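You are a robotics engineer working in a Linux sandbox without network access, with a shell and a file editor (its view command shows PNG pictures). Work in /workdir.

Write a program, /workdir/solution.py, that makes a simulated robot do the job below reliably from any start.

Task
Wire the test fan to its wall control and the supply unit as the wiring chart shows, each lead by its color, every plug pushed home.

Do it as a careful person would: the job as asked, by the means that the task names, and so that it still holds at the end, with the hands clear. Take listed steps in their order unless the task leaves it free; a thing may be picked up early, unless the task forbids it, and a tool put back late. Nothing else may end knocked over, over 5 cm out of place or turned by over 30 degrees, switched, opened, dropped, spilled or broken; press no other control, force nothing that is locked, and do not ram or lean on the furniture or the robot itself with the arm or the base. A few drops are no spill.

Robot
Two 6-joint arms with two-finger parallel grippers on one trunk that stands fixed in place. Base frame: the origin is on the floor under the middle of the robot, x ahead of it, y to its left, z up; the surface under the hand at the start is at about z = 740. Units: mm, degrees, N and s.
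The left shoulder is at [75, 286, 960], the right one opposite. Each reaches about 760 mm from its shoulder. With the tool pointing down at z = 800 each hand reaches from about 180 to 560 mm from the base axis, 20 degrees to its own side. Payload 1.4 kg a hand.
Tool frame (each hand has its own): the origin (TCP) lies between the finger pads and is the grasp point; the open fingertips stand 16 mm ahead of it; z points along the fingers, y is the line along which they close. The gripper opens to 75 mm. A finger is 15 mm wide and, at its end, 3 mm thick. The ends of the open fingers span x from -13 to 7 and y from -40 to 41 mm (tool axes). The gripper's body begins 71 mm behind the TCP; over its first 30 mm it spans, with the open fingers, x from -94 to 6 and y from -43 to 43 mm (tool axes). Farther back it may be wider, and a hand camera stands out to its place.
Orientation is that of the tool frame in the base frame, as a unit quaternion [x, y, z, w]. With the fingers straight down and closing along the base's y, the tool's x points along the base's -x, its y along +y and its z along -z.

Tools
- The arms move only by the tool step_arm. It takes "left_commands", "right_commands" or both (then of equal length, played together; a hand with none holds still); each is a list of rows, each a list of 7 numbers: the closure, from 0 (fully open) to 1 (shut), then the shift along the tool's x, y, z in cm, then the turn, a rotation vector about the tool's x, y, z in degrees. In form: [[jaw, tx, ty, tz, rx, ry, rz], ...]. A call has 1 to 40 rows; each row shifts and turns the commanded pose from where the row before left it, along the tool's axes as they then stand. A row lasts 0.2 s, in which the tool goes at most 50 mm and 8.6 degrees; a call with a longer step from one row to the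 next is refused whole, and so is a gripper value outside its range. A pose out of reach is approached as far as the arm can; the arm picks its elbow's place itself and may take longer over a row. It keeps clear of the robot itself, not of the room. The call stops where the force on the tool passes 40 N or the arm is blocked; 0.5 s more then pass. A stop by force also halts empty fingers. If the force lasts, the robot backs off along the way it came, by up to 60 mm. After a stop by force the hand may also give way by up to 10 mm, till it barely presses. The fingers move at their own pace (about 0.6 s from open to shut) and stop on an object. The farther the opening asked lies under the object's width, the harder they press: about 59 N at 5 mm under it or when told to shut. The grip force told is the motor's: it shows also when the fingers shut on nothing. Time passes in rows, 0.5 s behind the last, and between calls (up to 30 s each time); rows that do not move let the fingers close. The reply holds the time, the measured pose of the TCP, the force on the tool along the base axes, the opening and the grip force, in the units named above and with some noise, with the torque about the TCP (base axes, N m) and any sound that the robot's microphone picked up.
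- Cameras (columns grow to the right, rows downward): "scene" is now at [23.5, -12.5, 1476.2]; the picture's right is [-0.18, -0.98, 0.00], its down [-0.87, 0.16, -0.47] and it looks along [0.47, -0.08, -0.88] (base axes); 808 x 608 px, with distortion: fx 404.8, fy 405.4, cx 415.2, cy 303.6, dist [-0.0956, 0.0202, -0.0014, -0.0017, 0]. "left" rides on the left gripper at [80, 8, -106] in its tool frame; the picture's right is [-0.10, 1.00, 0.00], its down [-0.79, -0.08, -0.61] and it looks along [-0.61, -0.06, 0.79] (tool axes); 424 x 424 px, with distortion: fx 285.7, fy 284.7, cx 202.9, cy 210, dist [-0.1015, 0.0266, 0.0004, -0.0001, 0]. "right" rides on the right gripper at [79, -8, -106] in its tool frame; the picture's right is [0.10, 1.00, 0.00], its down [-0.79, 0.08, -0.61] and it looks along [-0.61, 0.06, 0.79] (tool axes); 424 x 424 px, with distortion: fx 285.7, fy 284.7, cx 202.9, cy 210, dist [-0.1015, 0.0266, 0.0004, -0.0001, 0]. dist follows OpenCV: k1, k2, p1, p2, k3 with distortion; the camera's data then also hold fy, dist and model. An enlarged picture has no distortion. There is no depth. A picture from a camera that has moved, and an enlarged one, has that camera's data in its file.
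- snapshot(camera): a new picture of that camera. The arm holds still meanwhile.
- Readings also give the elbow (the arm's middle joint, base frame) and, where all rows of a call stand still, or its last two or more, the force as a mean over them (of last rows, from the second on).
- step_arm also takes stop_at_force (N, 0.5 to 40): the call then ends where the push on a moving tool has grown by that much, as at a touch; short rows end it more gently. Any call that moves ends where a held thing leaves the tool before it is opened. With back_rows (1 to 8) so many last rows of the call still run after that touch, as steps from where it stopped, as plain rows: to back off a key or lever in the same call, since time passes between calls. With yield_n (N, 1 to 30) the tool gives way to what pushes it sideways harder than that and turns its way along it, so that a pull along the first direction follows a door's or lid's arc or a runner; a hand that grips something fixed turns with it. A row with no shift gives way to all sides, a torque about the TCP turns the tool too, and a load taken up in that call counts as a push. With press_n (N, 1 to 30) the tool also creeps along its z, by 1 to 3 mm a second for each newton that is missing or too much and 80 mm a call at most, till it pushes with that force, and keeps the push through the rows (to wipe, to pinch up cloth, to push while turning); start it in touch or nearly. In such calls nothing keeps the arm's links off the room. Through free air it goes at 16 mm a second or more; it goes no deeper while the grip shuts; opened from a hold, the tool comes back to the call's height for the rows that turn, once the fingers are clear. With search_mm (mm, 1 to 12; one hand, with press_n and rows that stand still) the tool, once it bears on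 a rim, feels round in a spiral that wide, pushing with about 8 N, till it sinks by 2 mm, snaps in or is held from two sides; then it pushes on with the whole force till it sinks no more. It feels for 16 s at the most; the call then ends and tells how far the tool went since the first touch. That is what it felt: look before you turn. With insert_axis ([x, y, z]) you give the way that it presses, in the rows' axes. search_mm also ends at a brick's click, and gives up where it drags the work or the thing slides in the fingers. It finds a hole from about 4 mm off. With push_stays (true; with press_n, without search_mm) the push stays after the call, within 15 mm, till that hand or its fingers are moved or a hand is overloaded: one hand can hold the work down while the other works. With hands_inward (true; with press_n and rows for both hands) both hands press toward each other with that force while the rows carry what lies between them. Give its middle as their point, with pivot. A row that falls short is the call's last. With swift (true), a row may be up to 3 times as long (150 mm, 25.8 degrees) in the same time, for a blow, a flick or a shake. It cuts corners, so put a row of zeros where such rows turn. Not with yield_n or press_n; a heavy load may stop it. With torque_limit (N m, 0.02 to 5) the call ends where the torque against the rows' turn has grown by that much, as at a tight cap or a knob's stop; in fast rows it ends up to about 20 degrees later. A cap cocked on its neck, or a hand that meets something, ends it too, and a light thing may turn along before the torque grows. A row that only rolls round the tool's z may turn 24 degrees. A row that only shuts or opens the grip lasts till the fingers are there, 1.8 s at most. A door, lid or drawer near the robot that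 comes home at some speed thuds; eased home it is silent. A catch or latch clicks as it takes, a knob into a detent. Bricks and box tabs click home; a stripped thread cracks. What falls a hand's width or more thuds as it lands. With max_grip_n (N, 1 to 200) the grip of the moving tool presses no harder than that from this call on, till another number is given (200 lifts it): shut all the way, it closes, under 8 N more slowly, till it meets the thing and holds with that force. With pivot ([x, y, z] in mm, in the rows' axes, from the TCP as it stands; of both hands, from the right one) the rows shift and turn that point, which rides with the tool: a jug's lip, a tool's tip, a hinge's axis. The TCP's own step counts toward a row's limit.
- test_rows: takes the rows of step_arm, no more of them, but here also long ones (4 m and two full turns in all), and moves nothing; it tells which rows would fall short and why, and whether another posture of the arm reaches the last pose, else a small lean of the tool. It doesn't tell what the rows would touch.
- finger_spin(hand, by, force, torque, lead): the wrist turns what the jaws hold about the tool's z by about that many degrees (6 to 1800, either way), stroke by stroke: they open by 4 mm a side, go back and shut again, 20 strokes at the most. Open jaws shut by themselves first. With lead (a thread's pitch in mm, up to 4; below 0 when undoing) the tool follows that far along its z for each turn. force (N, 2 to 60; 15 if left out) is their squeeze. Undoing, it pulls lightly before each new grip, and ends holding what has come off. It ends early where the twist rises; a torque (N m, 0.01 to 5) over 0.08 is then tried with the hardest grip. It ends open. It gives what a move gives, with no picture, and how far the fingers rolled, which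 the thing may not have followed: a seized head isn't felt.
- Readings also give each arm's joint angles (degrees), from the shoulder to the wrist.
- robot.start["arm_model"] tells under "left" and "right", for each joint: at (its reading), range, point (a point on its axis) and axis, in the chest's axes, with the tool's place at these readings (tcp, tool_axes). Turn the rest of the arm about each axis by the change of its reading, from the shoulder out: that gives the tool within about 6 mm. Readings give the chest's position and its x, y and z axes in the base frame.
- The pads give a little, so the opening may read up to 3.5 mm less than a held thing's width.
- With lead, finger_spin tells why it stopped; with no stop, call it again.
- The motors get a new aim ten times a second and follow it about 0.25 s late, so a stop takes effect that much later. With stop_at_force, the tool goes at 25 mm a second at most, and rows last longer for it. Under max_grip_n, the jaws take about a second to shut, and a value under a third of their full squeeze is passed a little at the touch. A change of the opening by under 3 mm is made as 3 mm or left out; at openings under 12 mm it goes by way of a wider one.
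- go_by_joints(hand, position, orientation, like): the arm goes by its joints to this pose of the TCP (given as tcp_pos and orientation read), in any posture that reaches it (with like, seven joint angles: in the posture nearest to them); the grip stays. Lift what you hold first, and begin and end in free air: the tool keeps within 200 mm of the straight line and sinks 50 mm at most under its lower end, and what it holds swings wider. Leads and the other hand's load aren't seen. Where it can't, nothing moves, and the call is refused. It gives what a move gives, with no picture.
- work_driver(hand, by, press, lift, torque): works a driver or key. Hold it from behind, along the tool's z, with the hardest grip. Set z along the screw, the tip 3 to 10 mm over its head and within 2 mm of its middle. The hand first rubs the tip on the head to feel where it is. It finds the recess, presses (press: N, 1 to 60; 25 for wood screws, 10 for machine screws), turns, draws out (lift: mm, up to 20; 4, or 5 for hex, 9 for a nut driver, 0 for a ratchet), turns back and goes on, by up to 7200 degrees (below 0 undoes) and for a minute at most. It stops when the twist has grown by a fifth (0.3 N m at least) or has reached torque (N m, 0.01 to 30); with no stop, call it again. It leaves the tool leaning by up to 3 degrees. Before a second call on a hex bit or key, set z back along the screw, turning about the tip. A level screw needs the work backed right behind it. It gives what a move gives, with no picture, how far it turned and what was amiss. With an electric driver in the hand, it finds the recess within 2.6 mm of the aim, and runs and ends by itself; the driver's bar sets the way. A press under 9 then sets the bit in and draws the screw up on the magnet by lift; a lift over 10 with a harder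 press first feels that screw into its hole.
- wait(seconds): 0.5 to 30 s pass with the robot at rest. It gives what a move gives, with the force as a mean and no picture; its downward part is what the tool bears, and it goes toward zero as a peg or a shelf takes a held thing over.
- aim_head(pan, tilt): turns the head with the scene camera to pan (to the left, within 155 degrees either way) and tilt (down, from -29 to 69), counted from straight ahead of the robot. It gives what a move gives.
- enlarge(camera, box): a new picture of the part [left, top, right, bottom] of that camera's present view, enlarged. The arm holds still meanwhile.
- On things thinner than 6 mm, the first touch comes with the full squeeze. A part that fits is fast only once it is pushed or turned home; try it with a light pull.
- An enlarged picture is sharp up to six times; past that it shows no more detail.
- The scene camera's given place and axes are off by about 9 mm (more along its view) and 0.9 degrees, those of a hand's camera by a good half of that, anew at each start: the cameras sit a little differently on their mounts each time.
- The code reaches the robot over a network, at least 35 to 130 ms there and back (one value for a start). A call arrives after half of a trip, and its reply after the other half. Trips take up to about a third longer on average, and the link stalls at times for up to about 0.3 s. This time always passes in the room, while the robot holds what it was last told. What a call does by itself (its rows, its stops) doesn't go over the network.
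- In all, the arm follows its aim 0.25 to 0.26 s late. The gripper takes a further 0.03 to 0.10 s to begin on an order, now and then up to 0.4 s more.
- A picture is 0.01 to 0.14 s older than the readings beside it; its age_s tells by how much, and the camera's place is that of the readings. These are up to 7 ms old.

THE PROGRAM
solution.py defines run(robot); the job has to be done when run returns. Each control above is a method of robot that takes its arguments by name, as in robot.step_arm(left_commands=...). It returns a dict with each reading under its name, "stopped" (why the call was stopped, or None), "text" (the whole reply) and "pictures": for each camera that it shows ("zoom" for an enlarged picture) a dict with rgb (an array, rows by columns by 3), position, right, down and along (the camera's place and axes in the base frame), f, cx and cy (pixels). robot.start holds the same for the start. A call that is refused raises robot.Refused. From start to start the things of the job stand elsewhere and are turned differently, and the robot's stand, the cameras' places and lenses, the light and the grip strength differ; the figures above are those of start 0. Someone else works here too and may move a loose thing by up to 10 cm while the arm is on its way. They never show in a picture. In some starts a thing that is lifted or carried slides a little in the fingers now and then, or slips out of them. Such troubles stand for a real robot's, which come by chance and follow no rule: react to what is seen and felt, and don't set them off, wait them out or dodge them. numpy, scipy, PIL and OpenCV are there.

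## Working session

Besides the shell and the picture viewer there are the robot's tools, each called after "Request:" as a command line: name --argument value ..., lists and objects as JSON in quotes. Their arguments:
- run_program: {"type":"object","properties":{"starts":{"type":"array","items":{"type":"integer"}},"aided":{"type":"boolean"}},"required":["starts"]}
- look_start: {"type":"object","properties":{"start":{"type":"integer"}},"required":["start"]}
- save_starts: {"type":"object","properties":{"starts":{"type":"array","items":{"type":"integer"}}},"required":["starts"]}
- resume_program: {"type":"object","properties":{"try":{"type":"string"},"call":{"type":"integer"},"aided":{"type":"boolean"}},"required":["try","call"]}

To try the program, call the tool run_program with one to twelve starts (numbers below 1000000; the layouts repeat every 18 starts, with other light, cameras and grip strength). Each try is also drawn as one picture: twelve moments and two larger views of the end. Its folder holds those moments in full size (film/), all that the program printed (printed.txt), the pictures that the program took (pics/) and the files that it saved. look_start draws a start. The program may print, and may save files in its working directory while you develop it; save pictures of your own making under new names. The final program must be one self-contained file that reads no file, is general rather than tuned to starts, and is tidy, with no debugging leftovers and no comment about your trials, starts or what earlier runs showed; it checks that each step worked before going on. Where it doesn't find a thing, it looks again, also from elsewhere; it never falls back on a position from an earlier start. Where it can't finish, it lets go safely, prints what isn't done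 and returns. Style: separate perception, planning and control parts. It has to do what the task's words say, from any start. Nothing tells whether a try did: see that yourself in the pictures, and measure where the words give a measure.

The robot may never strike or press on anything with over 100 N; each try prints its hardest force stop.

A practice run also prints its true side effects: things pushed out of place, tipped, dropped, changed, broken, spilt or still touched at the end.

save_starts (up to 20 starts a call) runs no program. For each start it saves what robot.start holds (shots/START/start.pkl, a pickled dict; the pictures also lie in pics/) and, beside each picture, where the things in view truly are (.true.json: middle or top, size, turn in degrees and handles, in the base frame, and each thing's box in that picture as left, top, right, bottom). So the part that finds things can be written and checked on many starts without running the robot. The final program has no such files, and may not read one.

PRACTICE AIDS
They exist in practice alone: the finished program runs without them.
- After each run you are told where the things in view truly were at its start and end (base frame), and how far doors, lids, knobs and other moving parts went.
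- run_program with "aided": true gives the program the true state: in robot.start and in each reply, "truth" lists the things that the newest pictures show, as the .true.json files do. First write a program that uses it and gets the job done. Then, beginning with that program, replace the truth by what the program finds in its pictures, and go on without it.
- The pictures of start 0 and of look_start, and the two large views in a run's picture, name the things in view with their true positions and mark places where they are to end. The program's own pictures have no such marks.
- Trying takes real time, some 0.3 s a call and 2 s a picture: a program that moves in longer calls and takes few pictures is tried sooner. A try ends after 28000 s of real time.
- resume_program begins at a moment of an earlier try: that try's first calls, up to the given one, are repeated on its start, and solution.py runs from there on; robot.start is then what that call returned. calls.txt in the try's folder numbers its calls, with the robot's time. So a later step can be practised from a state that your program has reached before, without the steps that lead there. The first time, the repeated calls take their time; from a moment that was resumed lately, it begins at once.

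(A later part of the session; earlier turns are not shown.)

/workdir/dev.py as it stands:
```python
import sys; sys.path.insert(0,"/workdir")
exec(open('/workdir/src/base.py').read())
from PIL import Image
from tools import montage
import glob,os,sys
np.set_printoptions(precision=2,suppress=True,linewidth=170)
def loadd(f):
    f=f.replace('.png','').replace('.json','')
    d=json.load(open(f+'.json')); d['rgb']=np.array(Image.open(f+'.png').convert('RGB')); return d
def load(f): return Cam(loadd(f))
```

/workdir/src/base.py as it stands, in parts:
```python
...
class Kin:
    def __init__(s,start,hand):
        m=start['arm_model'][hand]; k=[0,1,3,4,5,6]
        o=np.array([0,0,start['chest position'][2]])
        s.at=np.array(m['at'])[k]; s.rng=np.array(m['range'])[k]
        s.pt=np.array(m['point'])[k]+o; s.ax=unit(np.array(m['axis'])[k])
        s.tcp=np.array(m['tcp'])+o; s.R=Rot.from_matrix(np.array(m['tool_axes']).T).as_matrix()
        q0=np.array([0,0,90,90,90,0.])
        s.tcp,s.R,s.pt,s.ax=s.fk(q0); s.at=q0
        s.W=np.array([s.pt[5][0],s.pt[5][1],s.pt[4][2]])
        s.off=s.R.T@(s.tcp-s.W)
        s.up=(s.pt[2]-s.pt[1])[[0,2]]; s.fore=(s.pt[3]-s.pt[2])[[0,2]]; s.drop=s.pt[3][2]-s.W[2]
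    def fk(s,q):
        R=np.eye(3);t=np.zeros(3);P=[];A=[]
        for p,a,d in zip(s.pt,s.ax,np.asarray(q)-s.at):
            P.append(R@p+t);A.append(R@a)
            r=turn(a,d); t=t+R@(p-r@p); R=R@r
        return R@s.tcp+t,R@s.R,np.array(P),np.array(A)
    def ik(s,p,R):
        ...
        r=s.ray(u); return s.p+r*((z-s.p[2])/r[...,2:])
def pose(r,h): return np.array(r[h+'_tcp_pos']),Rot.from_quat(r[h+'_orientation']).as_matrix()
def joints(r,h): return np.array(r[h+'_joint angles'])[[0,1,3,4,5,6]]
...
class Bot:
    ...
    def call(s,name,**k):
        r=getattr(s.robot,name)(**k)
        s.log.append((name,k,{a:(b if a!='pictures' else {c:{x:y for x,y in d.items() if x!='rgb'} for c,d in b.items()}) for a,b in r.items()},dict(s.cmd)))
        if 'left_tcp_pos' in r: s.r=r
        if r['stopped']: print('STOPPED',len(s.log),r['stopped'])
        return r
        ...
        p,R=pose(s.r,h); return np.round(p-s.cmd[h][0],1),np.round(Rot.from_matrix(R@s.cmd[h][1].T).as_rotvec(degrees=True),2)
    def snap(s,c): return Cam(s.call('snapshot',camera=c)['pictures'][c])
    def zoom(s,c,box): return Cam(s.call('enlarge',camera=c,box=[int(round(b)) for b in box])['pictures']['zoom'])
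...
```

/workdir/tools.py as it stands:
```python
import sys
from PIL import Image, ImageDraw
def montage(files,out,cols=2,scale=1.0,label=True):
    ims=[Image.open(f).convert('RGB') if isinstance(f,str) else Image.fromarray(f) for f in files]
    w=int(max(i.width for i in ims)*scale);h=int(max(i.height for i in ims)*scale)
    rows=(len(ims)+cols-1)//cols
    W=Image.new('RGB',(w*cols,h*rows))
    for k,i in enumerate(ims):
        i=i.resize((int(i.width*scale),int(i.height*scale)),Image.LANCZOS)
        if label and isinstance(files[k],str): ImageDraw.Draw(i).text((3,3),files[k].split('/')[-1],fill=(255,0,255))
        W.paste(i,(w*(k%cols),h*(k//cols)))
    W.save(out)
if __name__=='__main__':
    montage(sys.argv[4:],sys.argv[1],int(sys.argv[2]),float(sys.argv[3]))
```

Request:
run_program --starts '[0,14]' --aided true

```text
start 0: the program ran to its end; ended at 71 s after 103 calls; force stops 0; side effects: none; picture: runs/006_start0/film.png
truly, at the start (base frame, mm): green test lead middle [273.0, -79.0, 742.0]; green lead plug middle [279.0, 252.0, 746.0], turned -179.0 degrees; green lead plug middle [270.0, -410.0, 746.0], turned -176.0 degrees; white test lead middle [352.0, -181.0, 742.0]; white lead plug middle [319.0, 108.0, 746.0], turned -6.0 degrees; white lead plug middle [390.0, -470.0, 746.0], turned -171.0 degrees; red test lead middle [342.0, -12.0, 743.0]; red lead plug middle [344.0, 226.0, 746.0], turned 2.0 degrees; red lead plug middle [280.0, -238.0, 746.0], turned 149.0 degrees; black test lead middle [402.0, -228.0, 743.0]; black lead plug middle [395.0, -28.0, 746.0], turned -16.0 degrees; black lead plug middle [426.0, -427.0, 746.0], turned -1.0 degrees; blue test lead middle [412.0, -52.0, 744.0]; blue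 lead plug middle [434.0, 142.0, 746.0], turned -174.0 degrees; blue lead plug middle [311.0, -217.0, 746.0], turned -29.0 degrees
truly, at the end (base frame, mm): green test lead middle [273.0, -79.0, 742.0]; green lead plug middle [279.0, 252.0, 746.0], turned -179.0 degrees; green lead plug middle [270.0, -410.0, 746.0], turned -176.0 degrees; white test lead middle [352.0, -181.0, 742.0]; white lead plug middle [319.0, 108.0, 746.0], turned -6.0 degrees; white lead plug middle [390.0, -470.0, 746.0], turned -171.0 degrees; red test lead middle [342.0, -12.0, 743.0]; red lead plug middle [344.0, 226.0, 746.0], turned 2.0 degrees; red lead plug middle [280.0, -238.0, 746.0], turned 149.0 degrees; black test lead middle [402.0, -228.0, 743.0]; black lead plug middle [395.0, -28.0, 746.0], turned -16.0 degrees; black lead plug middle [426.0, -427.0, 746.0], turned -1.0 degrees; blue test lead middle [412.0, -52.0, 744.0]; blue lead plug middle [434.0, 142.0, 746.0], turned -174.0 degrees; blue lead plug middle [311.0, -217.0, 746.0], turned -29.0 degrees
label [  4. 533. 116.  99.  38.  89.]

start 14: the program ran to its end; ended at 72 s after 103 calls; force stops 1, the hardest at 40 N; side effects: none; picture: runs/006_start14/film.png
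truly, at the start (base frame, mm): green test lead middle [332.0, 56.0, 742.0]; green lead plug middle [326.0, 387.0, 746.0], turned -173.0 degrees; green lead plug middle [341.0, -274.0, 746.0], turned 177.0 degrees; white test lead middle [359.0, 39.0, 744.0]; white lead plug middle [424.0, 322.0, 746.0], turned 175.0 degrees; white lead plug middle [300.0, -242.0, 746.0], turned -1.0 degrees; red test lead middle [300.0, 79.0, 743.0]; red lead plug middle [295.0, 319.0, 746.0], turned -80.0 degrees; red lead plug middle [291.0, -162.0, 746.0], turned -164.0 degrees; black test lead middle [398.0, 3.0, 743.0]; black lead plug middle [350.0, 197.0, 746.0], turned 6.0 degrees; black lead plug middle [430.0, -195.0, 746.0], turned 3.0 degrees; blue test lead middle [395.0, 15.0, 744.0]; blue lead plug middle [427.0, 212.0, 746.0], turned 177.0 degrees; blue lead plug middle [352.0, -182.0, 746.0], turned -8.0 degrees; wiring chart middle [638.0, 44.0, 873.0], turned -94.0 degrees
truly, at the end (base frame, mm): green test lead middle [332.0, 56.0, 742.0]; green lead plug middle [326.0, 387.0, 746.0], turned -173.0 degrees; green lead plug middle [341.0, -274.0, 746.0], turned 177.0 degrees; white test lead middle [359.0, 39.0, 744.0]; white lead plug middle [300.0, -242.0, 746.0], turned -1.0 degrees; red test lead middle [300.0, 79.0, 743.0]; red lead plug middle [295.0, 319.0, 746.0], turned -80.0 degrees; red lead plug middle [291.0, -162.0, 746.0], turned -164.0 degrees; black test lead middle [398.0, 3.0, 743.0]; black lead plug middle [350.0, 197.0, 746.0], turned 6.0 degrees; black lead plug middle [430.0, -195.0, 746.0], turned 3.0 degrees; blue test lead middle [395.0, 15.0, 744.0]; blue lead plug middle [427.0, 212.0, 746.0], turned 177.0 degrees; blue lead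 plug middle [352.0, -182.0, 746.0], turned -8.0 degrees; wiring chart middle [638.0, 44.0, 873.0], turned -94.0 degrees
label [  6. 479. 251. 101.  38.  92.]
STOPPED 100 stopped in row 10 (left hand): the force on the tool passed its limit at 40 N (the readings are from after the stop); the commanded pose is now the measured one
```

```bash
cd /workdir && ls runs/006_start14/pics/*.png | xargs -n1 basename | tr '\n' ' '; ls -la --time-style=full-iso runs/006*/log.pkl; rm pics/m.png; cat > /tmp/t.py <<'E'
exec(open('dev.py').read())
ims=[]
for s in (0,14):
    fs=[f for f in sorted(glob.glob(f'runs/006_start{s}/pics/*.png')) if '000_' not in f and 'scene' not in f]
    ims+=[fs[i] for i in (1,2,3,9,29,-3,-2,-1)]
montage(ims,'pics/m.png',4)
E
python3 /tmp/t.py
```

```text
000_left.png 000_right.png 000_scene.png 003_scene.png 005_left.png 006_zoom.png 008_zoom.png 010_left.png 013_left.png 015_left.png 017_left.png 019_left.png 022_left.png 024_zoom.png 026_zoom.png 028_zoom.png 030_zoom.png 032_zoom.png 035_zoom.png 037_zoom.png 039_zoom.png 041_zoom.png 043_zoom.png 045_zoom.png 048_zoom.png 050_zoom.png 052_zoom.png 056_right.png 057_zoom.png 059_zoom.png 061_right.png 064_right.png 066_right.png 068_right.png 070_right.png 073_right.png 075_zoom.png 077_zoom.png 079_zoom.png 081_zoom.png 083_zoom.png 086_zoom.png 088_zoom.png 090_zoom.png 092_zoom.png 094_zoom.png 096_zoom.png 099_zoom.png 101_zoom.png 103_zoom.png 107_zoom.png 112_zoom.png 114_zoom.png -rw-r--r-- 1 agent agent 415102 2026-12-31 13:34:40.237991865 +0000 runs/006_start0/log.pkl
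-rw-r--r-- 1 agent agent 423918 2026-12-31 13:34:41.801991922 +0000 runs/006_start14/log.pkl
```

View /workdir/pics/m.png

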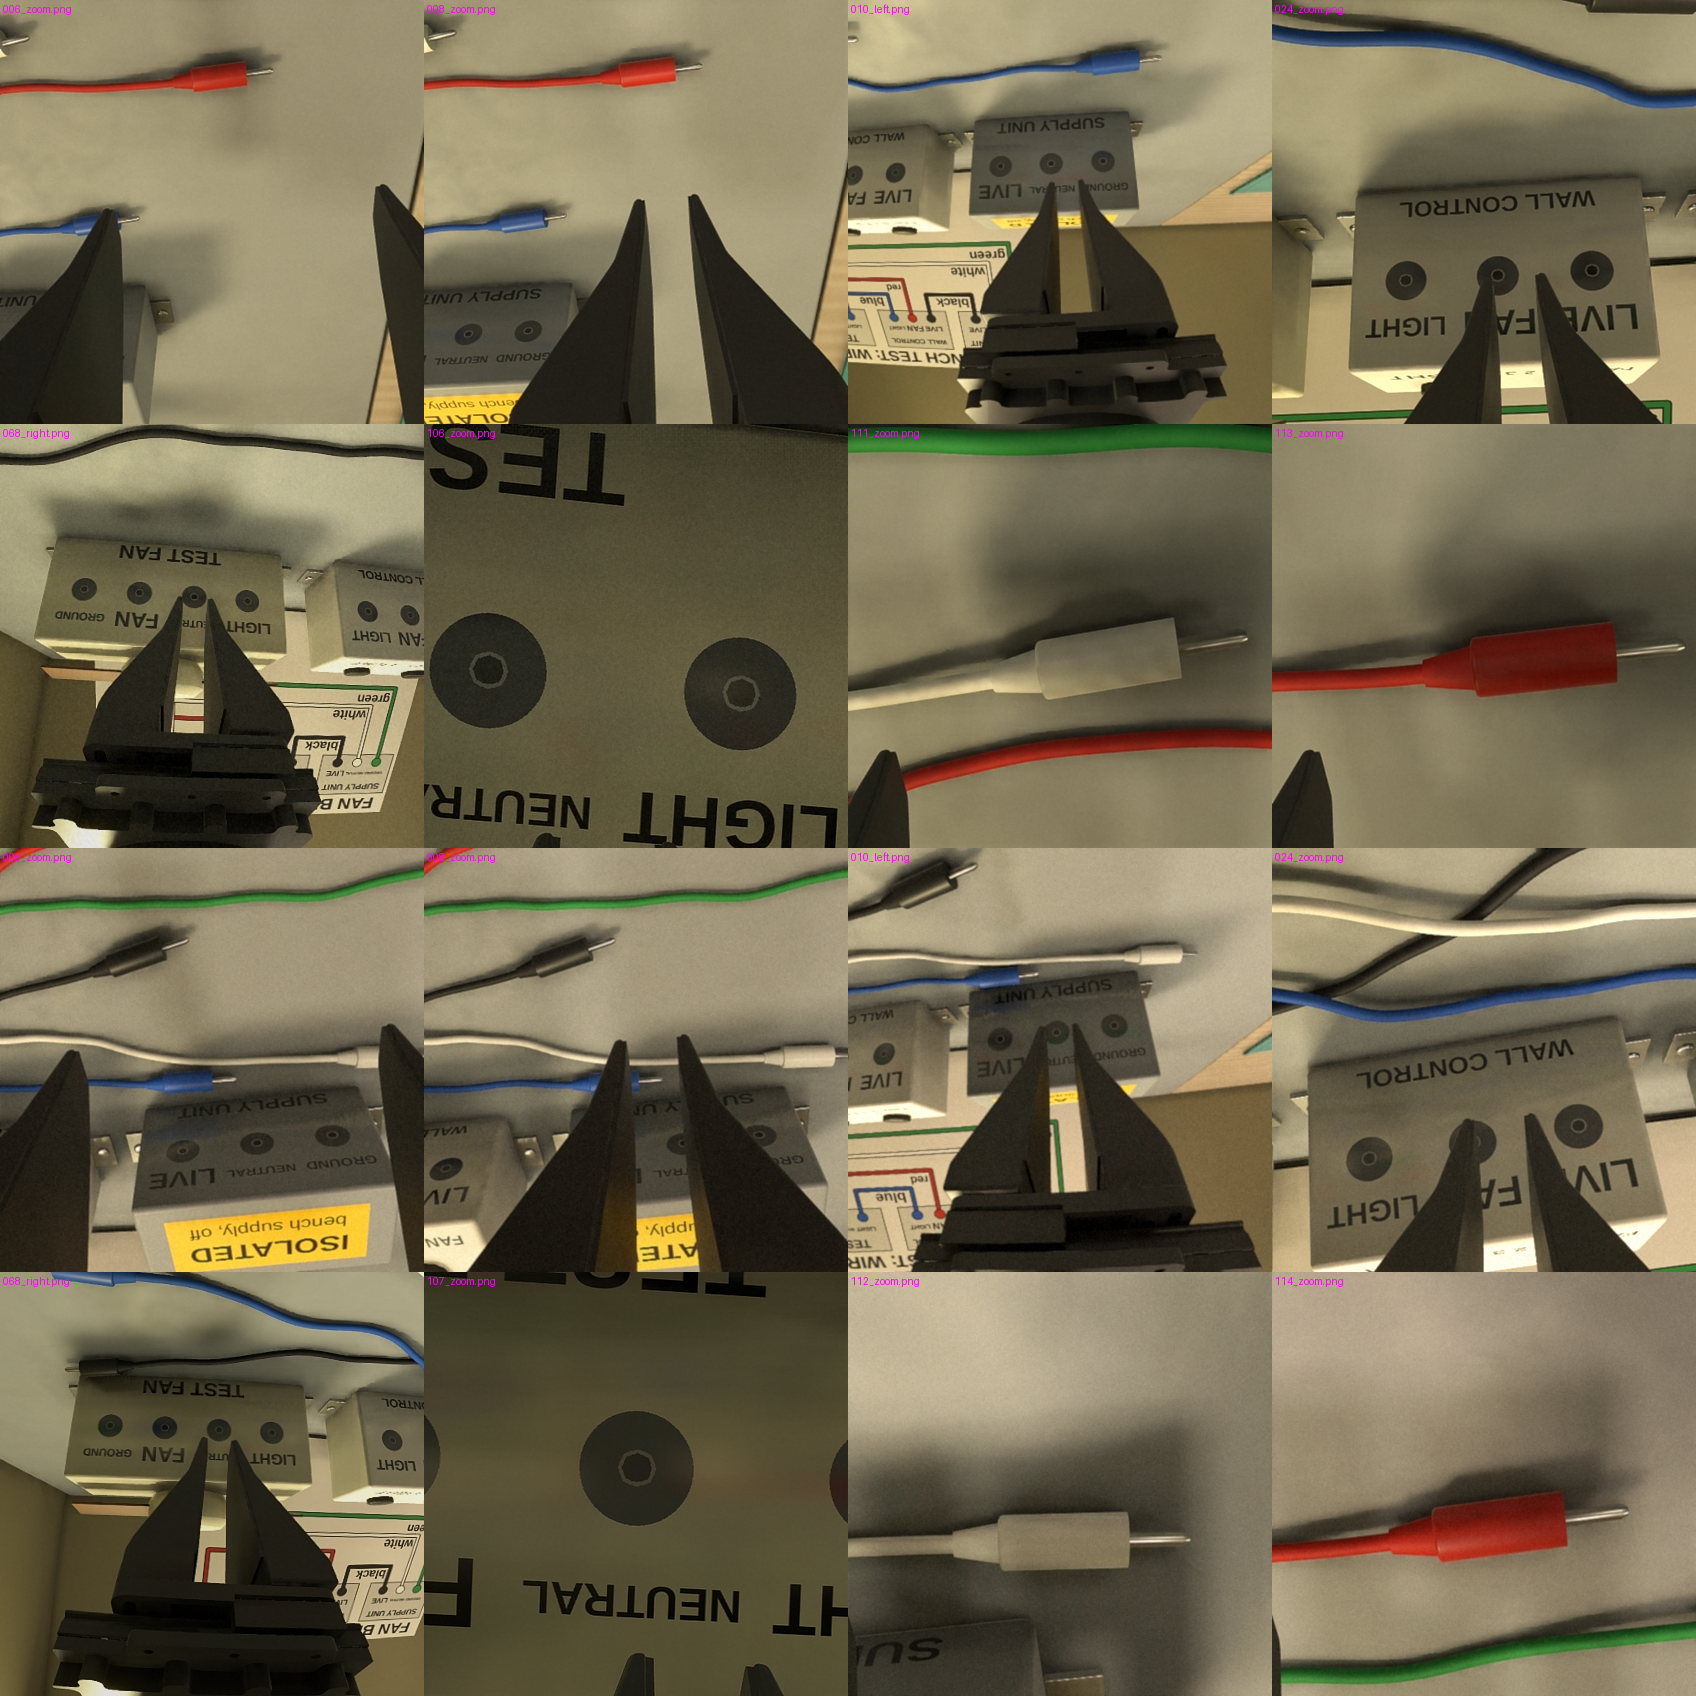

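```bash
cd /workdir
cat > src/p1_geometry.py <<'E'
"""Wire the test fan, its wall control and the supply unit as the wiring chart shows.

Parts: geometry, perception, planning, control, job. Units are mm, degrees, N and s.
A pose is a 4 x 4 matrix. The frames used besides the robot's base and tool frames:
  bench: origin on the bench top under the leftmost socket, x into the sockets, y left, z up;
  plug:  origin in the middle of the body's front face, x along the pin;
  heel:  the tool's axes, with the origin between the fingertips' rear corners.
"""
from dataclasses import dataclass, field
from itertools import product

import cv2
import numpy as np
from scipy import ndimage, sparse
from scipy.sparse.csgraph import dijkstra
from scipy.spatial import cKDTree
from scipy.spatial.transform import Rotation

# ======================================================================================
# Geometry
# ======================================================================================

HANDS = ("left", "right")
COLOURS = ("green", "white", "black", "red", "blue")
X, Y, Z = np.eye(3)

BENCH_TOP = 740.0
BENCH_FRONT, BENCH_LEFT, BENCH_RIGHT = -270.0, 200.0, -715.0
SOCKET_HEIGHT, RING_RADIUS = 44.0, 9.0
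SOCKETS = np.array([[0, -y, SOCKET_HEIGHT] for y in (0, 40, 80, 170, 210, 250, 350, 390, 430, 470)])
UNIT_SPANS = ((-104, 24), (-274, -146), (-498, -322))
UNIT_HEIGHT, UNIT_DEPTH = 85.0, 60.0
LABEL_CENTRE, LABEL_SIZE = np.array([30.0, -40.0, UNIT_HEIGHT]), (100.0, 40.0)

PIN_LENGTH, PIN_RADIUS = 14.0, 1.5
BODY_LENGTH, BODY_RADIUS = 28.0, 6.0
SLEEVE_LENGTH, SLEEVE_RADII = 10.0, (4.1, 2.7)
CORD_RADIUS = 2.0

HEEL = np.array([6.0, 0.0, 16.0])
FULL_OPENING = 75.0


def unit(vector):
    vector = np.asarray(vector, float)
    return vector / np.maximum(np.linalg.norm(vector, axis=-1, keepdims=True), 1e-12)


def length(vector):
    return np.linalg.norm(vector, axis=-1)


def pose_of(position, rotation):
    pose = np.eye(4)
    pose[:3, :3], pose[:3, 3] = rotation, position
    return pose


def shift(vector):
    return pose_of(vector, np.eye(3))


def turn(rotation_vector):
    """A turn about the origin; the vector's length is the angle."""
    return pose_of(0, cv2.Rodrigues(np.radians(np.asarray(rotation_vector, float)))[0])


def turn_of(pose):
    return Rotation.from_matrix(pose[:3, :3]).as_rotvec(degrees=True)


def inverse(pose):
    return pose_of(-pose[:3, :3].T @ pose[:3, 3], pose[:3, :3].T)


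def moved(pose, points):
    return np.asarray(points, float) @ pose[:3, :3].T + pose[:3, 3]


def nudge(change, pivot=(0, 0, 0)):
    """A turn by change[3:] about the pivot, followed by a shift by change[:3]."""
    pivot = np.asarray(pivot, float)
    return shift(pivot + change[:3]) @ turn(change[3:]) @ shift(-pivot)


def heading(vector):
    return float(np.degrees(np.arctan2(vector[1], vector[0])))


def wrapped(angle):
    return (angle + 180) % 360 - 180


def level_pose(position, yaw):
    return shift(position) @ turn(Z * yaw)


def straight_path(start, end, step_mm, step_degrees, at_least=1):
    """Evenly spaced poses after start, up to and including end."""
    way, twist = end[:3, 3] - start[:3, 3], turn_of(inverse(start) @ end)
    count = int(np.ceil(max(at_least, length(way) / step_mm, length(twist) / step_degrees)))
    return [shift(way * k / count) @ start @ turn(twist * k / count) for k in range(1, count + 1)]


E
cat > src/p2_views.py <<'E'
# ======================================================================================
# Perception
# ======================================================================================

class View:
    """A picture, its lens and the camera's pose in the frame that the caller works in."""

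    def __init__(self, picture, pose=None):
        self.rgb = np.asarray(picture["rgb"])
        self.log = np.log(self.rgb.astype(np.float32) + 12)
        self.size = np.array(self.rgb.shape[1::-1])
        self.focus = np.array([picture["f"], picture.get("fy", picture["f"])], float)
        self.centre = np.array([picture["cx"], picture["cy"]], float)
        self.distortion = np.array(picture.get("dist", np.zeros(5)), float)
        axes = np.column_stack([picture[name] for name in ("right", "down", "along")])
        self.given_pose = pose_of(picture["position"], Rotation.from_matrix(axes).as_matrix())
        self.pose = self.given_pose if pose is None else pose

    def project(self, points):
        local = (np.asarray(points, float) - self.pose[:3, 3]) @ self.pose[:3, :3]
        depth = np.maximum(local[..., 2], 1.0)
        x, y = np.clip(local[..., 0] / depth, -3, 3), np.clip(local[..., 1] / depth, -3, 3)
        k1, k2, p1, p2, k3 = self.distortion
        r2 = x * x + y * y
        gain = 1 + r2 * (k1 + r2 * (k2 + r2 * k3))
        bent = [x * gain + 2 * p1 * x * y + p2 * (r2 + 2 * x * x),
                y * gain + p1 * (r2 + 2 * y * y) + 2 * p2 * x * y]
        return np.stack(bent, -1) * self.focus + self.centre

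    def rays(self, pixels):
        flat = ((np.asarray(pixels, float) - self.centre) / self.focus).reshape(-1, 1, 2)
        flat = cv2.undistortPoints(flat, np.eye(3), self.distortion).reshape(-1, 2)
        return unit(np.column_stack([flat, np.ones(len(flat))]) @ self.pose[:3, :3].T)

    def at_height(self, pixels, height):
        rays = self.rays(pixels)
        return self.pose[:3, 3] + rays * (height - self.pose[2, 3]) / np.minimum(rays[:, 2:], -0.05)

    def pixels_per_mm(self, point):
        return self.focus[0] / max(moved(inverse(self.pose), point)[2], 1.0)

    def contains(self, pixels, margin=3):
        return np.all((pixels >= margin) & (pixels <= self.size - 1 - margin), axis=-1)

    def box_around(self, points):
        """The box to enlarge for these points: the picture's shape, six times at the most."""
        pixels = self.project(points)
        low, high = pixels.min(0), pixels.max(0)
        half = np.clip(np.max((high - low) / self.size), 1 / 6, 1) * self.size / 2
        middle = np.clip((low + high) / 2, half, self.size - half)
        return [int(round(v)) for v in (*(middle - half), *(middle + half))]


def blurred(image, sigma):
    return cv2.GaussianBlur(image, (0, 0), sigma)


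def sampled(image, pixels):
    """The image's values at sub-pixel places, given as an array of any shape."""
    flat = np.asarray(pixels, np.float32).reshape(-1, 2)
    padded = np.resize(flat, (len(flat) // 256 + 1, 256, 2))
    values = cv2.remap(image, padded, None, cv2.INTER_LINEAR, borderMode=cv2.BORDER_REPLICATE)
    return values.reshape((-1,) + image.shape[2:])[:len(flat)].reshape(np.shape(pixels)[:-1] + image.shape[2:])


def grid(*axes):
    """All combinations of the axes' values; the last dimension holds the coordinates."""
    return np.stack(np.meshgrid(*axes, indexing="ij"), -1).astype(float)


def box_corners(centre, half):
    return np.asarray(centre) + grid(*[(-1, 1)] * 3).reshape(-1, 3) * half


@dataclass
class Fit:
    """The result of fit_outline; found tells for each point whether an edge lies on it."""
    values: np.ndarray
    spread: np.ndarray
    used: np.ndarray
    found: np.ndarray

    @property
    def support(self):
        return self.found.sum() / max(self.used.sum(), 1)


def fit_outline(image, outline, values, prior, spread, reaches, faint):
    """Move a model's outline onto the image's edges by robust least squares.

    outline(values) gives the pixels, their outward normals and which of them to use. An image
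    of one channel must rise outward at the edges; in a colour image any change counts.
    """
    values, spread = np.array(values, float), np.asarray(spread, float)
    for reach in reaches:
        pixels, normals, used = outline(values)
        steps = np.arange(-reach - 1, reach + 1.01, 0.25)
        profile = sampled(image, pixels[:, None] + steps[:, None] * normals[:, None])
        slope, steps = (profile[:, 8:] - profile[:, :-8]) / 2, steps[4:-4]
        slope = length(slope) / np.sqrt(3) if slope.ndim == 3 else slope
        is_peak = np.zeros(slope.shape, bool)
        is_peak[:, 1:-1] = (slope[:, 1:-1] >= slope[:, :-2]) & (slope[:, 1:-1] > slope[:, 2:])
        merit = np.sqrt(np.maximum(slope, 0)) * is_peak * np.exp(-0.5 * (steps / reach) ** 2)
        best = merit.argmax(1)
        strength = (slope * is_peak)[np.arange(len(best)), best]
        trust = used * np.clip(strength / faint - 0.5, 0, 1)
        slopes = np.column_stack([np.sum((outline(values + step)[0] - pixels) * normals, 1) / 0.01
                                  for step in np.eye(len(values)) * 0.01])
        change, tolerance = np.zeros(len(values)), 0.25 * reach
        for _ in range(5):
            miss = steps[best] - slopes @ change
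            weight = trust / (tolerance ** 2 + miss ** 2) ** 2 * tolerance ** 2
            information = slopes.T @ (slopes * weight[:, None]) + np.diag(spread ** -2.0)
            change = np.linalg.solve(information, slopes.T @ (weight * steps[best]) + (prior - values) / spread ** 2)
        values += change
    found = (trust > 0.5) & (np.abs(miss) < 2 * tolerance)
    return Fit(values, np.sqrt(np.diag(np.linalg.inv(information))), used, found)


def image_normals(view, points, tangents, outward):
    """The pixels of points on a curve, and the curve's normals there in the picture."""
    pixels = view.project(points)
    along = unit(view.project(points + 0.05 * tangents) - pixels)
    normals = along[:, ::-1] * (1, -1)
    side = np.sum((view.project(points + 0.05 * outward) - pixels) * normals, 1)
    return pixels, normals * np.where(side < 0, -1, 1)[:, None]


# ---------------------------------------- sockets -------------------------------------

RING_WAYS = np.array([[0, np.cos(a), np.sin(a)] for a in np.radians(np.arange(0, 360, 10))])


def search_rings(view, sockets, free, reach, changes):
    """The change of the bench's pose under which most ring edges show, by a coarse search."""
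    pivot = SOCKETS[sockets].mean(0)
    ys = np.arange(SOCKETS[sockets, 1].min() - reach - 12, SOCKETS[sockets, 1].max() + reach + 13)
    zs = SOCKET_HEIGHT + np.arange(-reach - 12, reach + 13)
    face = grid([0], ys, zs)[0]
    grey = blurred(view.log.mean(2), max(0.6, 0.4 * view.pixels_per_mm(pivot)))
    offsets = grid(np.arange(-12, 13), np.arange(-12, 13))
    ring = unit(offsets) * np.exp(-0.5 * (length(offsets) - RING_RADIUS) ** 2)[..., None]
    ring = (ring / length(ring).sum()).astype(np.float32)
    best_score, best_change = -np.inf, None
    for change in changes:
        pixels = view.project(moved(nudge(change, pivot), face))
        slope = np.stack(np.gradient(blurred(sampled(grey, pixels), 0.7)), -1)
        slope *= (view.contains(pixels) * sampled(free, pixels) / (length(slope) + 0.025))[..., None]
        response = sum(cv2.filter2D(slope[..., k], -1, ring[..., k]) for k in range(2))
        response = blurred(cv2.dilate(np.maximum(response, 0) ** 2, np.ones((3, 3))), 1.0)
        starts = np.rint(SOCKETS[sockets, 1] - ys[0] - reach).astype(int)
        total = sum(response[k:k + 2 * reach + 1, 12:-12] for k in starts)
        if total.max() > best_score:
            found = np.array([reach, *np.unravel_index(total.argmax(), total.shape)]) - reach
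            best_score = total.max()
            best_change = change + np.r_[turn(change[3:])[:3, :3] @ found, 0, 0, 0]
    return best_change


def fit_rings(view, sockets, free, change, spread):
    """Refine a change of the bench's pose, about the sockets' middle, on the rings' edges."""
    pivot = SOCKETS[sockets].mean(0)
    outward = np.tile(RING_WAYS, (len(sockets), 1))
    rims = np.repeat(SOCKETS[sockets], len(RING_WAYS), 0) + RING_RADIUS * outward
    scale = view.pixels_per_mm(pivot)

    def outline(values):
        pose = nudge(values[:6], pivot)
        ways = outward @ pose[:3, :3].T
        points = moved(pose, rims) + values[6] * ways
        pixels, normals = image_normals(view, points, np.cross(pose[:3, 0], ways), ways)
        return pixels, normals, view.contains(pixels) & (sampled(free, pixels) > 0.99)

    reaches = [max(2.0, mm * scale) for mm in (3.5, 2.5, 1.8, 1.2, 0.8, 0.6, 0.6)]
    grey = blurred(view.log.mean(2), max(0.7, 0.3 * scale))
    return fit_outline(grey, outline, np.r_[change, 0], 0, np.r_[spread, 0.1], reaches, 0.02)


E
cat > dev2.py <<'E'
import sys,glob,os,pickle,json,time; sys.path.insert(0,"/workdir")
for _f in sorted(glob.glob('/workdir/src/p*.py')): exec(compile(open(_f).read(),_f,'exec'))
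from PIL import Image
from tools import montage
np.set_printoptions(precision=2,suppress=True,linewidth=170)
def loadd(f):
    f=f.replace('.png','').replace('.json','')
    d=json.load(open(f+'.json')); d['rgb']=np.array(Image.open(f+'.png').convert('RGB')); return d
def rpose(r,h): return pose_of(r[h+'_tcp_pos'],Rotation.from_quat(r[h+'_orientation']).as_matrix())
def dots(im,px,col,r=0):
    for p in np.reshape(px,(-1,2)):
        if r: cv2.circle(im,(int(round(p[0])),int(round(p[1]))),r,col,1)
        elif 0<=round(p[0])<im.shape[1] and 0<=round(p[1])<im.shape[0]: im[int(round(p[1])),int(round(p[0]))]=col
def oldlog(d):
    L=pickle.load(open(d+'/log.pkl','rb')); fs=[f for f in sorted(glob.glob(d+'/pics/*.png')) if '/000_' not in f]; r=None;k=0
    for i,(n,kw,rep,cmd) in enumerate(L):
        if 'left_tcp_pos' in rep: r=rep
        if n in('snapshot','enlarge'): yield fs[k],kw['camera'],r,cmd; k+=1
if os.path.exists('/workdir/pics/m.png'): os.remove('/workdir/pics/m.png')
E
cat > /tmp/t.py <<'E'
exec(open('dev2.py').read())
out=[]
for s,B in((0,shift([491,154,740])),(14,shift([438,289,740]))):
    for f,c,r,cmd in list(oldlog(f'runs/006_start{s}'))[:-3]:
        if c=='scene' or r[c+'_tcp_pos'][2]>880: continue
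        v=View(loadd(f)); v.pose=inverse(B)@v.given_pose
        T=inverse(B)@rpose(r,c)
        so=[i for i in range(10) if v.contains(v.project(SOCKETS[i]),-40)]
        free=np.ones(v.rgb.shape[:2],np.float32)
        ch=search_rings(v,so,free,35,[np.array([x,0,0,a,0,0.]) for x in(-14,-7,0,7,14) for a in(-5,-2.5,0,2.5,5)])
        F=fit_rings(v,so,free,ch,[20,20,20,5,5,5]); N=nudge(F.values[:6],SOCKETS[so].mean(0))
        Tt=inverse(N)@T
        print(s,f[-13:],T[:3,3].round(1),'d',(Tt-T)[:3,3].round(1),turn_of(inverse(N)).round(1),F.spread[3:6].round(1),F.values[6].round(2),F.found.reshape(len(so),-1).sum(1))
E
python3 /tmp/t.py
```

```text
0 /010_left.png [-58.3 -40.2  90.6] d [-16.1   6.2   9.7] [-2.3 -2.3  0.1] [0.1 1.  0.2] -0.07 [36 36 36 36 21]
0 /013_left.png [-61.1 -40.4  88.5] d [-14.    1.2   7.4] [-2.1 -3.4  0.1] [0.1 1.1 0.2] -0.07 [28 36 36 28]
0 /015_left.png [-58.2 -38.6  86.3] d [-19.6   6.1   4.8] [-2.6 -2.6 -0. ] [0.1 1.  0.1] -0.1 [36 36 36 36 36  0]
0 /017_left.png [ -57.1 -206.3   89.7] d [-20.2   2.7   4.6] [-2.6 -2.4 -0. ] [0.  0.9 0.1] -0.12 [18 36 36 34 36 36  7]
0 /019_left.png [ -60.3 -207.6   89.4] d [-17.3  -1.5   4.7] [-2.7 -2.3 -0. ] [0.  0.7 0.1] -0.13 [36 36 36 26 31 36 16]
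0 /022_left.png [ -58.7 -209.1   85.8] d [-21.3   3.7   1. ] [-3.1 -1.4  0.2] [0.  0.9 0.1] -0.12 [12 36 36 34 36 36 36  0]
0 /024_zoom.png [ -60.1 -209.6   84.7] d [-21.7   0.6   4.5] [-2.6 -2.   0.1] [0.2 1.  0.4] -0.02 [36 32 36]
0 /026_zoom.png [ -59.3 -206.8   86.2] d [-21.3  -0.4   4.1] [-2.7 -2.1  0.2] [0.2 1.  0.4] -0.03 [36 32 36]
0 /028_zoom.png [ -59.9 -204.3   85.8] d [-21.7   0.3   4. ] [-2.7 -2.3  0.2] [0.2 1.  0.4] -0.02 [36 33 36]
0 /030_zoom.png [ -59.9 -200.2   86.4] d [-21.4   1.4   4.3] [-2.9 -2.1 -0.4] [0.2 1.  0.4] -0.03 [36 31 36]
0 /032_zoom.png [ -60.4 -200.7   86.2] d [-20.7   1.5   4.9] [-2.9 -1.9 -0.1] [0.2 1.  0.4] -0.02 [36 31 36]
0 /035_zoom.png [ -59.2 -204.5   89.5] d [-19.6   2.2   5.7] [-2.9 -1.6  0.1] [0.2 0.9 0.4] -0.01 [36 35 36]
0 /037_zoom.png [ -58.2 -208.7   89.7] d [-20.    2.5   4.3] [-2.8 -2.4  0.3] [0.2 0.9 0.4] -0.05 [36 34 36]
0 /039_zoom.png [ -59.9 -208.4   89.8] d [-19.9   2.1   4. ] [-2.8 -2.4  0.3] [0.2 0.9 0.4] -0.03 [36 33 36]
0 /041_zoom.png [ -60.1 -208.7   91.5] d [-19.8   2.4   4.4] [-2.8 -2.   0.3] [0.2 0.9 0.4] -0.03 [36 35 36]
0 /043_zoom.png [ -59.4 -209.3   91.7] d [-19.2   2.8   5. ] [-2.9 -1.8 -0. ] [0.2 0.9 0.4] -0.02 [36 36 36]
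0 /045_zoom.png [ -59.  -210.    91.4] d [-19.3   2.1   5.5] [-2.8 -1.7  0.3] [0.2 0.9 0.4] -0.02 [36 36 36]
0 /047_zoom.png [ -59.  -210.4   88.8] d [-19.9   2.1   4.5] [-2.8 -2.3  0.3] [0.2 0.9 0.4] -0.05 [36 34 36]
0 /050_zoom.png [ -46.9 -208.9   85.9] d [-21.9   1.    4.7] [-2.8 -2.1 -0. ] [0.2 0.9 0.3] -0.02 [36 36 36]
0 /052_zoom.png [ -58.4 -207.3   82.8] d [-19.9   2.5   3.6] [-2.7 -2.4  0.3] [0.2 1.  0.4] -0.05 [36 32 36]
0 061_right.png [ -62.  -210.4   89.8] d [-9.2 21.1  1.3] [ 0.7 -0.1  1.2] [0.1 0.8 0.1] -0.04 [24 36 36 26 27 36  0]
0 063_right.png [ -60.4 -208.7   89.8] d [-9.2 21.2  3.3] [ 0.9 -0.   1.1] [0.1 0.7 0.1] -0.05 [36 36 36 34 36 36  0]
0 066_right.png [ -59.6 -211.4   85.6] d [-8.2 20.4  3.2] [0.5 0.6 1.5] [0.  0.9 0.1] -0.02 [36 36 36 31 36 14  0]
0 068_right.png [ -57.  -411.8   86.1] d [-8.6 24.   4.8] [ 1.2 -0.2  1.4] [0.  0.8 0.1] -0.02 [36 36 36 33 36 36]
0 070_right.png [ -60.  -409.5   88.6] d [-8.9 22.4  5.1] [ 1.5 -0.7  1. ] [0.  0.7 0.1] -0.04 [ 0 36 36 36 23 22 36 36]
0 072_right.png [ -59.5 -410.    86.7] d [-9.8 23.7  5.4] [ 0.9 -1.3  1.8] [0.1 1.  0.1] -0.02 [36 36 36 36 36]
0 /075_zoom.png [ -59.5 -410.8   88.7] d [-9.  22.2  4.3] [ 1.3 -0.7  1.3] [0.1 0.8 0.2] 0.02 [36 36 36 14]
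0 /077_zoom.png [ -59.6 -408.6   88.5] d [-8.7 23.   4.3] [ 1.2 -0.3  1.2] [0.1 0.8 0.2] 0.03 [36 32 36  9]
0 /079_zoom.png [ -59.6 -405.5   88.6] d [ -8.8 -18.    4.2] [ 1.2 -0.8  1.4] [0.1 0.8 0.2] 0.01 [ 4 36 32 36]
0 /081_zoom.png [ -59.2 -402.8   89.2] d [ -9.  -17.5   4.1] [ 1.1 -0.7  1.1] [0.1 0.8 0.3] 0.03 [ 3 36 34 36]
0 /083_zoom.png [ -58.9 -404.1   89. ] d [ -8.6 -16.3   5. ] [ 1.2 -0.2  1.4] [0.1 0.8 0.3] 0.04 [ 3 36 33 36]
0 /085_zoom.png [ -58.8 -406.7   89.1] d [ -9.1 -15.9   4.2] [ 1.2 -0.6  1.6] [0.1 0.8 0.2] 0.03 [ 4 36 32 36]
0 /087_zoom.png [ -58.8 -410.1   88.9] d [-8.8 24.6  4.4] [ 1.1 -0.6  1.5] [0.1 0.8 0.2] 0.01 [36 34 36 10]
0 /090_zoom.png [ -59.9 -410.1   90.2] d [-9.1 23.8  3.8] [ 1.2 -0.7  1.5] [0.1 0.8 0.2] 0.02 [36 34 36 11]
0 /092_zoom.png [ -60.7 -410.7   92.1] d [-8.9 24.1  4.4] [ 1.2 -0.4  1.4] [0.1 0.8 0.2] 0.03 [36 35 36 13]
0 /094_zoom.png [ -60.1 -410.5   92.6] d [-8.9 23.4  4.3] [ 1.2 -0.6  1.5] [0.1 0.7 0.2] 0.04 [36 35 36 13]
0 /096_zoom.png [ -60.1 -410.    91.3] d [-9.4 23.   4.7] [ 1.3 -0.9  1.5] [0.1 0.8 0.2] 0.01 [36 35 36 13]
0 /098_zoom.png [ -58.4 -409.9   88.9] d [-8.9 23.2  4.6] [ 1.3 -0.4  1.5] [0.1 0.8 0.2] 0.03 [36 33 36 11]
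0 /100_zoom.png [ -45.8 -409.    87.6] d [ -8.7 -16.4   4.7] [ 1.3 -0.2  1.7] [0.1 0.7 0.2] 0.04 [ 3 36 36 36]
0 /102_zoom.png [ -58.4 -409.8   85.7] d [-8.9 23.1  4.3] [ 1.2 -0.4  1.3] [0.1 0.8 0.2] 0.02 [36 32 36 11]
14 /010_left.png [-57.8 -41.9  91.3] d [ 3.2  3.  -9.3] [ 1.8  3.7 -1. ] [0.1 1.  0.2] -0.08 [36 29 36 36  0]
14 /013_left.png [-61.2 -39.5  89.7] d [ 1.6  7.  -9.9] [ 1.9  2.1 -1.1] [0.4 1.3 0.7] -0.09 [23 22 36  0]
14 /015_left.png [-60.3 -39.7  88.5] d [  3.2   5.5 -10.6] [ 2.2  2.6 -0.6] [0.1 0.9 0.1] -0.14 [36 28 36 36 36  0]
14 /017_left.png [ -60.5 -208.7   88.8] d [ 6.4 10.6 -8.8] [ 3.3  1.9 -0.8] [0.  0.9 0.1] -0.1 [ 6 36 36 29 36 21  0]
14 /019_left.png [ -60.7 -209.5   90. ] d [ 5.2 11.2 -8.2] [ 3.2  2.1 -1.3] [0.1 0.7 0.1] -0.1 [21 36 36 21 28 36  0]
14 /022_left.png [ -60.4 -209.2   86.2] d [ 6.4 10.2 -8.8] [ 3.5  1.2 -0.6] [0.  0.8 0.1] -0.11 [ 7 36 36 32 36 36 12  0]
14 /024_zoom.png [ -61.4 -210.2   86.1] d [  4.4   8.5 -10.3] [ 3.4  0.9 -1. ] [0.1 0.8 0.3] -0.05 [36 26 36]
14 /026_zoom.png [ -60.  -208.7   88. ] d [  4.7   8.5 -10. ] [ 3.4  1.2 -1. ] [0.1 0.8 0.3] -0.04 [36 30 36]
14 /028_zoom.png [ -60.4 -205.2   87.9] d [  4.3   8.6 -10.4] [ 3.3  1.  -0.9] [0.1 0.8 0.3] -0.04 [30 28 36]
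14 /030_zoom.png [ -60.4 -201.1   87.3] d [ 4.5  8.  -9.2] [ 3.5  2.1 -0.7] [0.2 0.9 0.4] -0.02 [24 23 36]
14 /032_zoom.png [ -61.4 -202.5   87. ] d [ 4.7  9.2 -9.9] [ 3.5  1.2 -0.4] [0.2 0.9 0.3] -0.03 [25 24 36]
14 /035_zoom.png [ -60.4 -205.    88.7] d [ 5.7 10.6 -9.6] [ 3.4  1.5 -0.5] [0.2 0.8 0.3] -0.03 [31 28 36]
14 /037_zoom.png [ -60.  -209.7   89.8] d [ 5.8 10.3 -9.7] [ 3.3  1.3 -0.9] [0.1 0.7 0.3] -0.03 [36 31 36]
14 /039_zoom.png [ -61.5 -208.8   90.2] d [  5.2  10.3 -10.5] [ 3.3  0.9 -0.7] [0.1 0.8 0.3] -0.04 [36 29 36]
14 /041_zoom.png [ -61.9 -208.5   91.1] d [  5.3   9.9 -10.4] [ 3.4  1.2 -0.5] [0.1 0.8 0.3] -0.05 [36 30 36]
14 /043_zoom.png [ -61.5 -208.9   91. ] d [ 5.7  9.9 -9.9] [ 3.4  1.2 -0.6] [0.1 0.8 0.3] -0.06 [36 29 36]
14 /045_zoom.png [ -59.7 -210.1   91.2] d [  5.6  10.2 -10.1] [ 3.3  0.8 -0.8] [0.1 0.8 0.3] -0.02 [36 31 36]
14 /048_zoom.png [ -59.9 -210.8   87.8] d [ 6.  10.6 -9.6] [ 3.3  1.4 -0.8] [0.1 0.8 0.3] -0.03 [36 32 36]
14 /050_zoom.png [ -46.3 -210.8   86.8] d [ 4.5  8.4 -9.6] [ 3.3  1.5 -1. ] [0.1 0.7 0.3] -0.02 [36 32 36]
14 /052_zoom.png [ -59.7 -209.6   84.4] d [  5.9  10.5 -10. ] [ 3.3  1.6 -0.7] [0.1 0.8 0.3] -0.04 [36 25 36]
14 061_right.png [ -60.3 -211.4   91.2] d [-8.5  6.9  6.2] [ 2.6 -2.1 -0.7] [0.  0.8 0.1] 0.0 [ 0 36 36 31 33 36 19]
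14 064_right.png [ -59.9 -210.2   89.7] d [-6.6 10.3  5.7] [ 2.7 -2.4 -0.6] [0.1 0.7 0.1] -0.03 [36 36 36 27 36 36  0]
14 066_right.png [ -59.  -211.1   85.3] d [-10.3   4.7   8.3] [ 2.7 -2.1 -0.6] [0.  0.9 0.1] 0.02 [26 36 36 34 36 36  0]
14 068_right.png [ -59.7 -409.1   87.4] d [-5.8  5.7 12.2] [ 2.2 -3.  -0.5] [0.1 0.9 0.1] -0.0 [ 0 36 36 36 36 36]
14 070_right.png [ -61.3 -410.2   89.4] d [-3.5  7.5  9.1] [ 2.  -3.6 -0.5] [0.  0.6 0.1] -0.01 [ 0 36 36 36 22 23 36 36]
14 073_right.png [ -59.6 -410.1   87.8] d [-7.4  1.7 13.8] [ 2.1 -2.8 -0.5] [0.1 1.  0.1] 0.01 [36 36 36 36 36]
14 /075_zoom.png [ -59.8 -410.4   89. ] d [-5.8  4.2 11.6] [ 2.3 -3.5 -0.7] [0.1 0.6 0.2] 0.03 [36 36 36 36]
14 /077_zoom.png [ -60.4 -407.1   89. ] d [-5.9  4.3 11.5] [ 2.3 -3.5 -0.7] [0.1 0.6 0.2] 0.03 [36 36 36 36]
14 /079_zoom.png [ -60.7 -404.4   88.6] d [-5.9  4.4 11.3] [ 2.3 -3.6 -0.6] [0.1 0.7 0.2] 0.03 [36 36 36 36]
14 /081_zoom.png [ -60.  -401.9   89.4] d [-6.   4.5 11.3] [ 2.3 -3.6 -0.7] [0.1 0.7 0.2] 0.03 [36 36 36 29]
14 /083_zoom.png [ -59.1 -402.9   89.4] d [-6.5  5.3 11.7] [ 2.3 -3.5 -0.5] [0.1 0.7 0.2] 0.03 [36 36 36 30]
14 /086_zoom.png [ -60.1 -405.9   88.5] d [-7.   5.9 11.2] [ 2.3 -3.6 -0.4] [0.1 0.7 0.2] 0.03 [36 34 36 36]
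14 /088_zoom.png [ -60.5 -409.6   87.1] d [-6.6  5.6 11.4] [ 2.2 -3.6 -0.5] [0.1 0.7 0.2] 0.04 [36 36 36 36]
14 /090_zoom.png [ -60.5 -409.9   89.6] d [-6.3  5.5 11.4] [ 2.3 -3.4 -0.4] [0.1 0.6 0.2] 0.04 [36 36 36 36]
14 /092_zoom.png [ -61.6 -410.4   91.9] d [-6.8  5.7 11.4] [ 2.2 -3.5 -0.5] [0.1 0.7 0.2] 0.04 [36 36 36 36]
14 /094_zoom.png [ -60.9 -409.4   92.4] d [-6.7  5.4 11.3] [ 2.2 -3.7 -0.5] [0.1 0.7 0.2] 0.03 [36 36 36 36]
14 /096_zoom.png [ -59.6 -409.5   91.1] d [-6.2  5.3 12.2] [ 2.3 -3.3 -0.4] [0.1 0.7 0.2] 0.04 [36 36 36 36]
14 /099_zoom.png [ -59.9 -410.    87.8] d [-6.3  5.8 11.8] [ 2.3 -3.3 -0.4] [0.1 0.7 0.2] 0.04 [36 36 36 36]
14 /101_zoom.png [ -46.8 -411.1   86.6] d [-6.2  5.3 12. ] [ 2.2 -3.4 -0.5] [0.1 0.6 0.1] 0.06 [36 36 36 36]
14 /103_zoom.png [ -58.7 -410.4   84.7] d [-5.9  4.3 11.2] [ 2.2 -3.8 -0.7] [0.1 0.7 0.2] 0.03 [36 35 36 36]
```

```bash
cd /workdir
cat > /tmp/t.py <<'E'
exec(open('dev.py').read())
# joint stiffness
X=[];Yv=[]
for d,s in(('005_start0',0),('006_start0',0),('006_start14',14)):
    st=pickle.load(open(f'shots/{s}/start.pkl','rb'))
    for h in('left','right'):
        k=Kin(st,h); X=[];Yv=[]
        for n,kw,r,cmd in pickle.load(open(f'runs/{d}/log.pkl','rb'))[:98]:
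            if n!='step_arm' or h+'_commands' not in kw: continue
            q=k.ik(*pose(r,h))[0]; qc=k.ik(*cmd[h])[0]; p,R,P,A=k.fk(q)
            tau=np.cross(A,(p-P)/1000)@r[h+'_contact_force']+A@r[h+'_moment']
            X.append(q-qc);Yv.append(tau)
        X=np.array(X);Yv=np.array(Yv)
        if len(X)<5: continue
        print(d,h,'mean',X.mean(0),'sd',X.std(0),'K',np.array([np.polyfit(np.radians(X[:,j]),Yv[:,j],1)[0] for j in range(6)]),'corr',np.array([np.corrcoef(X[:,j],Yv[:,j])[0,1] for j in range(6)]),'tau sd',Yv.std(0))
ims=[]
for f in('006_start0/pics/005_left','006_start14/pics/056_right'):
    a=loadd('runs/'+f)['rgb'][160:370,10:410]
    ims.append(cv2.resize((255*(a/255)**0.5).astype(np.uint8),None,fx=4,fy=4,interpolation=cv2.INTER_CUBIC))
montage(ims[:1],'pics/m.png',1)
E
python3 /tmp/t.py
```

```text
005_start0 left mean [ 0.05 -1.29  0.3   0.33 -0.51 -1.88] sd [0.12 0.7  0.36 0.76 0.15 0.44] K [ 9.   64.44 63.36  6.   -3.33  4.06] corr [ 0.1   0.92  0.43  0.12 -0.07  0.39] tau sd [0.19 0.85 0.92 0.65 0.12 0.08]
006_start0 left mean [0.02 0.01 0.06 0.15 0.1  0.12] sd [0.27 0.54 0.58 0.37 0.22 0.23] K [  1.48 -43.97 127.41 -98.3    2.81  14.53] corr [ 0.01 -0.56  0.72 -0.49  0.05  0.3 ] tau sd [0.49 0.73 1.81 1.3  0.2  0.2 ]
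006_start0 right mean [-0.12 -0.03  0.18 -0.17 -0.03 -0.13] sd [0.21 0.34 0.35 0.5  0.28 0.3 ] K [13.37 -4.28 80.58  8.06 -8.01  4.69] corr [ 0.2  -0.06  0.4   0.09 -0.33  0.24] tau sd [0.24 0.43 1.24 0.79 0.12 0.1 ]
006_start14 left mean [ 0.02  0.07 -0.04  0.11 -0.02 -0.05] sd [0.23 0.36 0.41 0.36 0.29 0.21] K [ 25.42 -27.06 142.31 -72.96  -2.56  19.72] corr [ 0.29 -0.38  0.78 -0.61 -0.07  0.56] tau sd [0.36 0.45 1.3  0.75 0.17 0.13]
006_start14 right mean [-0.04 -0.01  0.09 -0.01 -0.01  0.15] sd [0.2  0.35 0.35 0.35 0.29 0.27] K [ 25.74  -8.04 130.54 -55.25  -1.44   9.6 ] corr [ 0.36 -0.09  0.63 -0.43 -0.06  0.47] tau sd [0.25 0.54 1.25 0.78 0.13 0.1 ]
```

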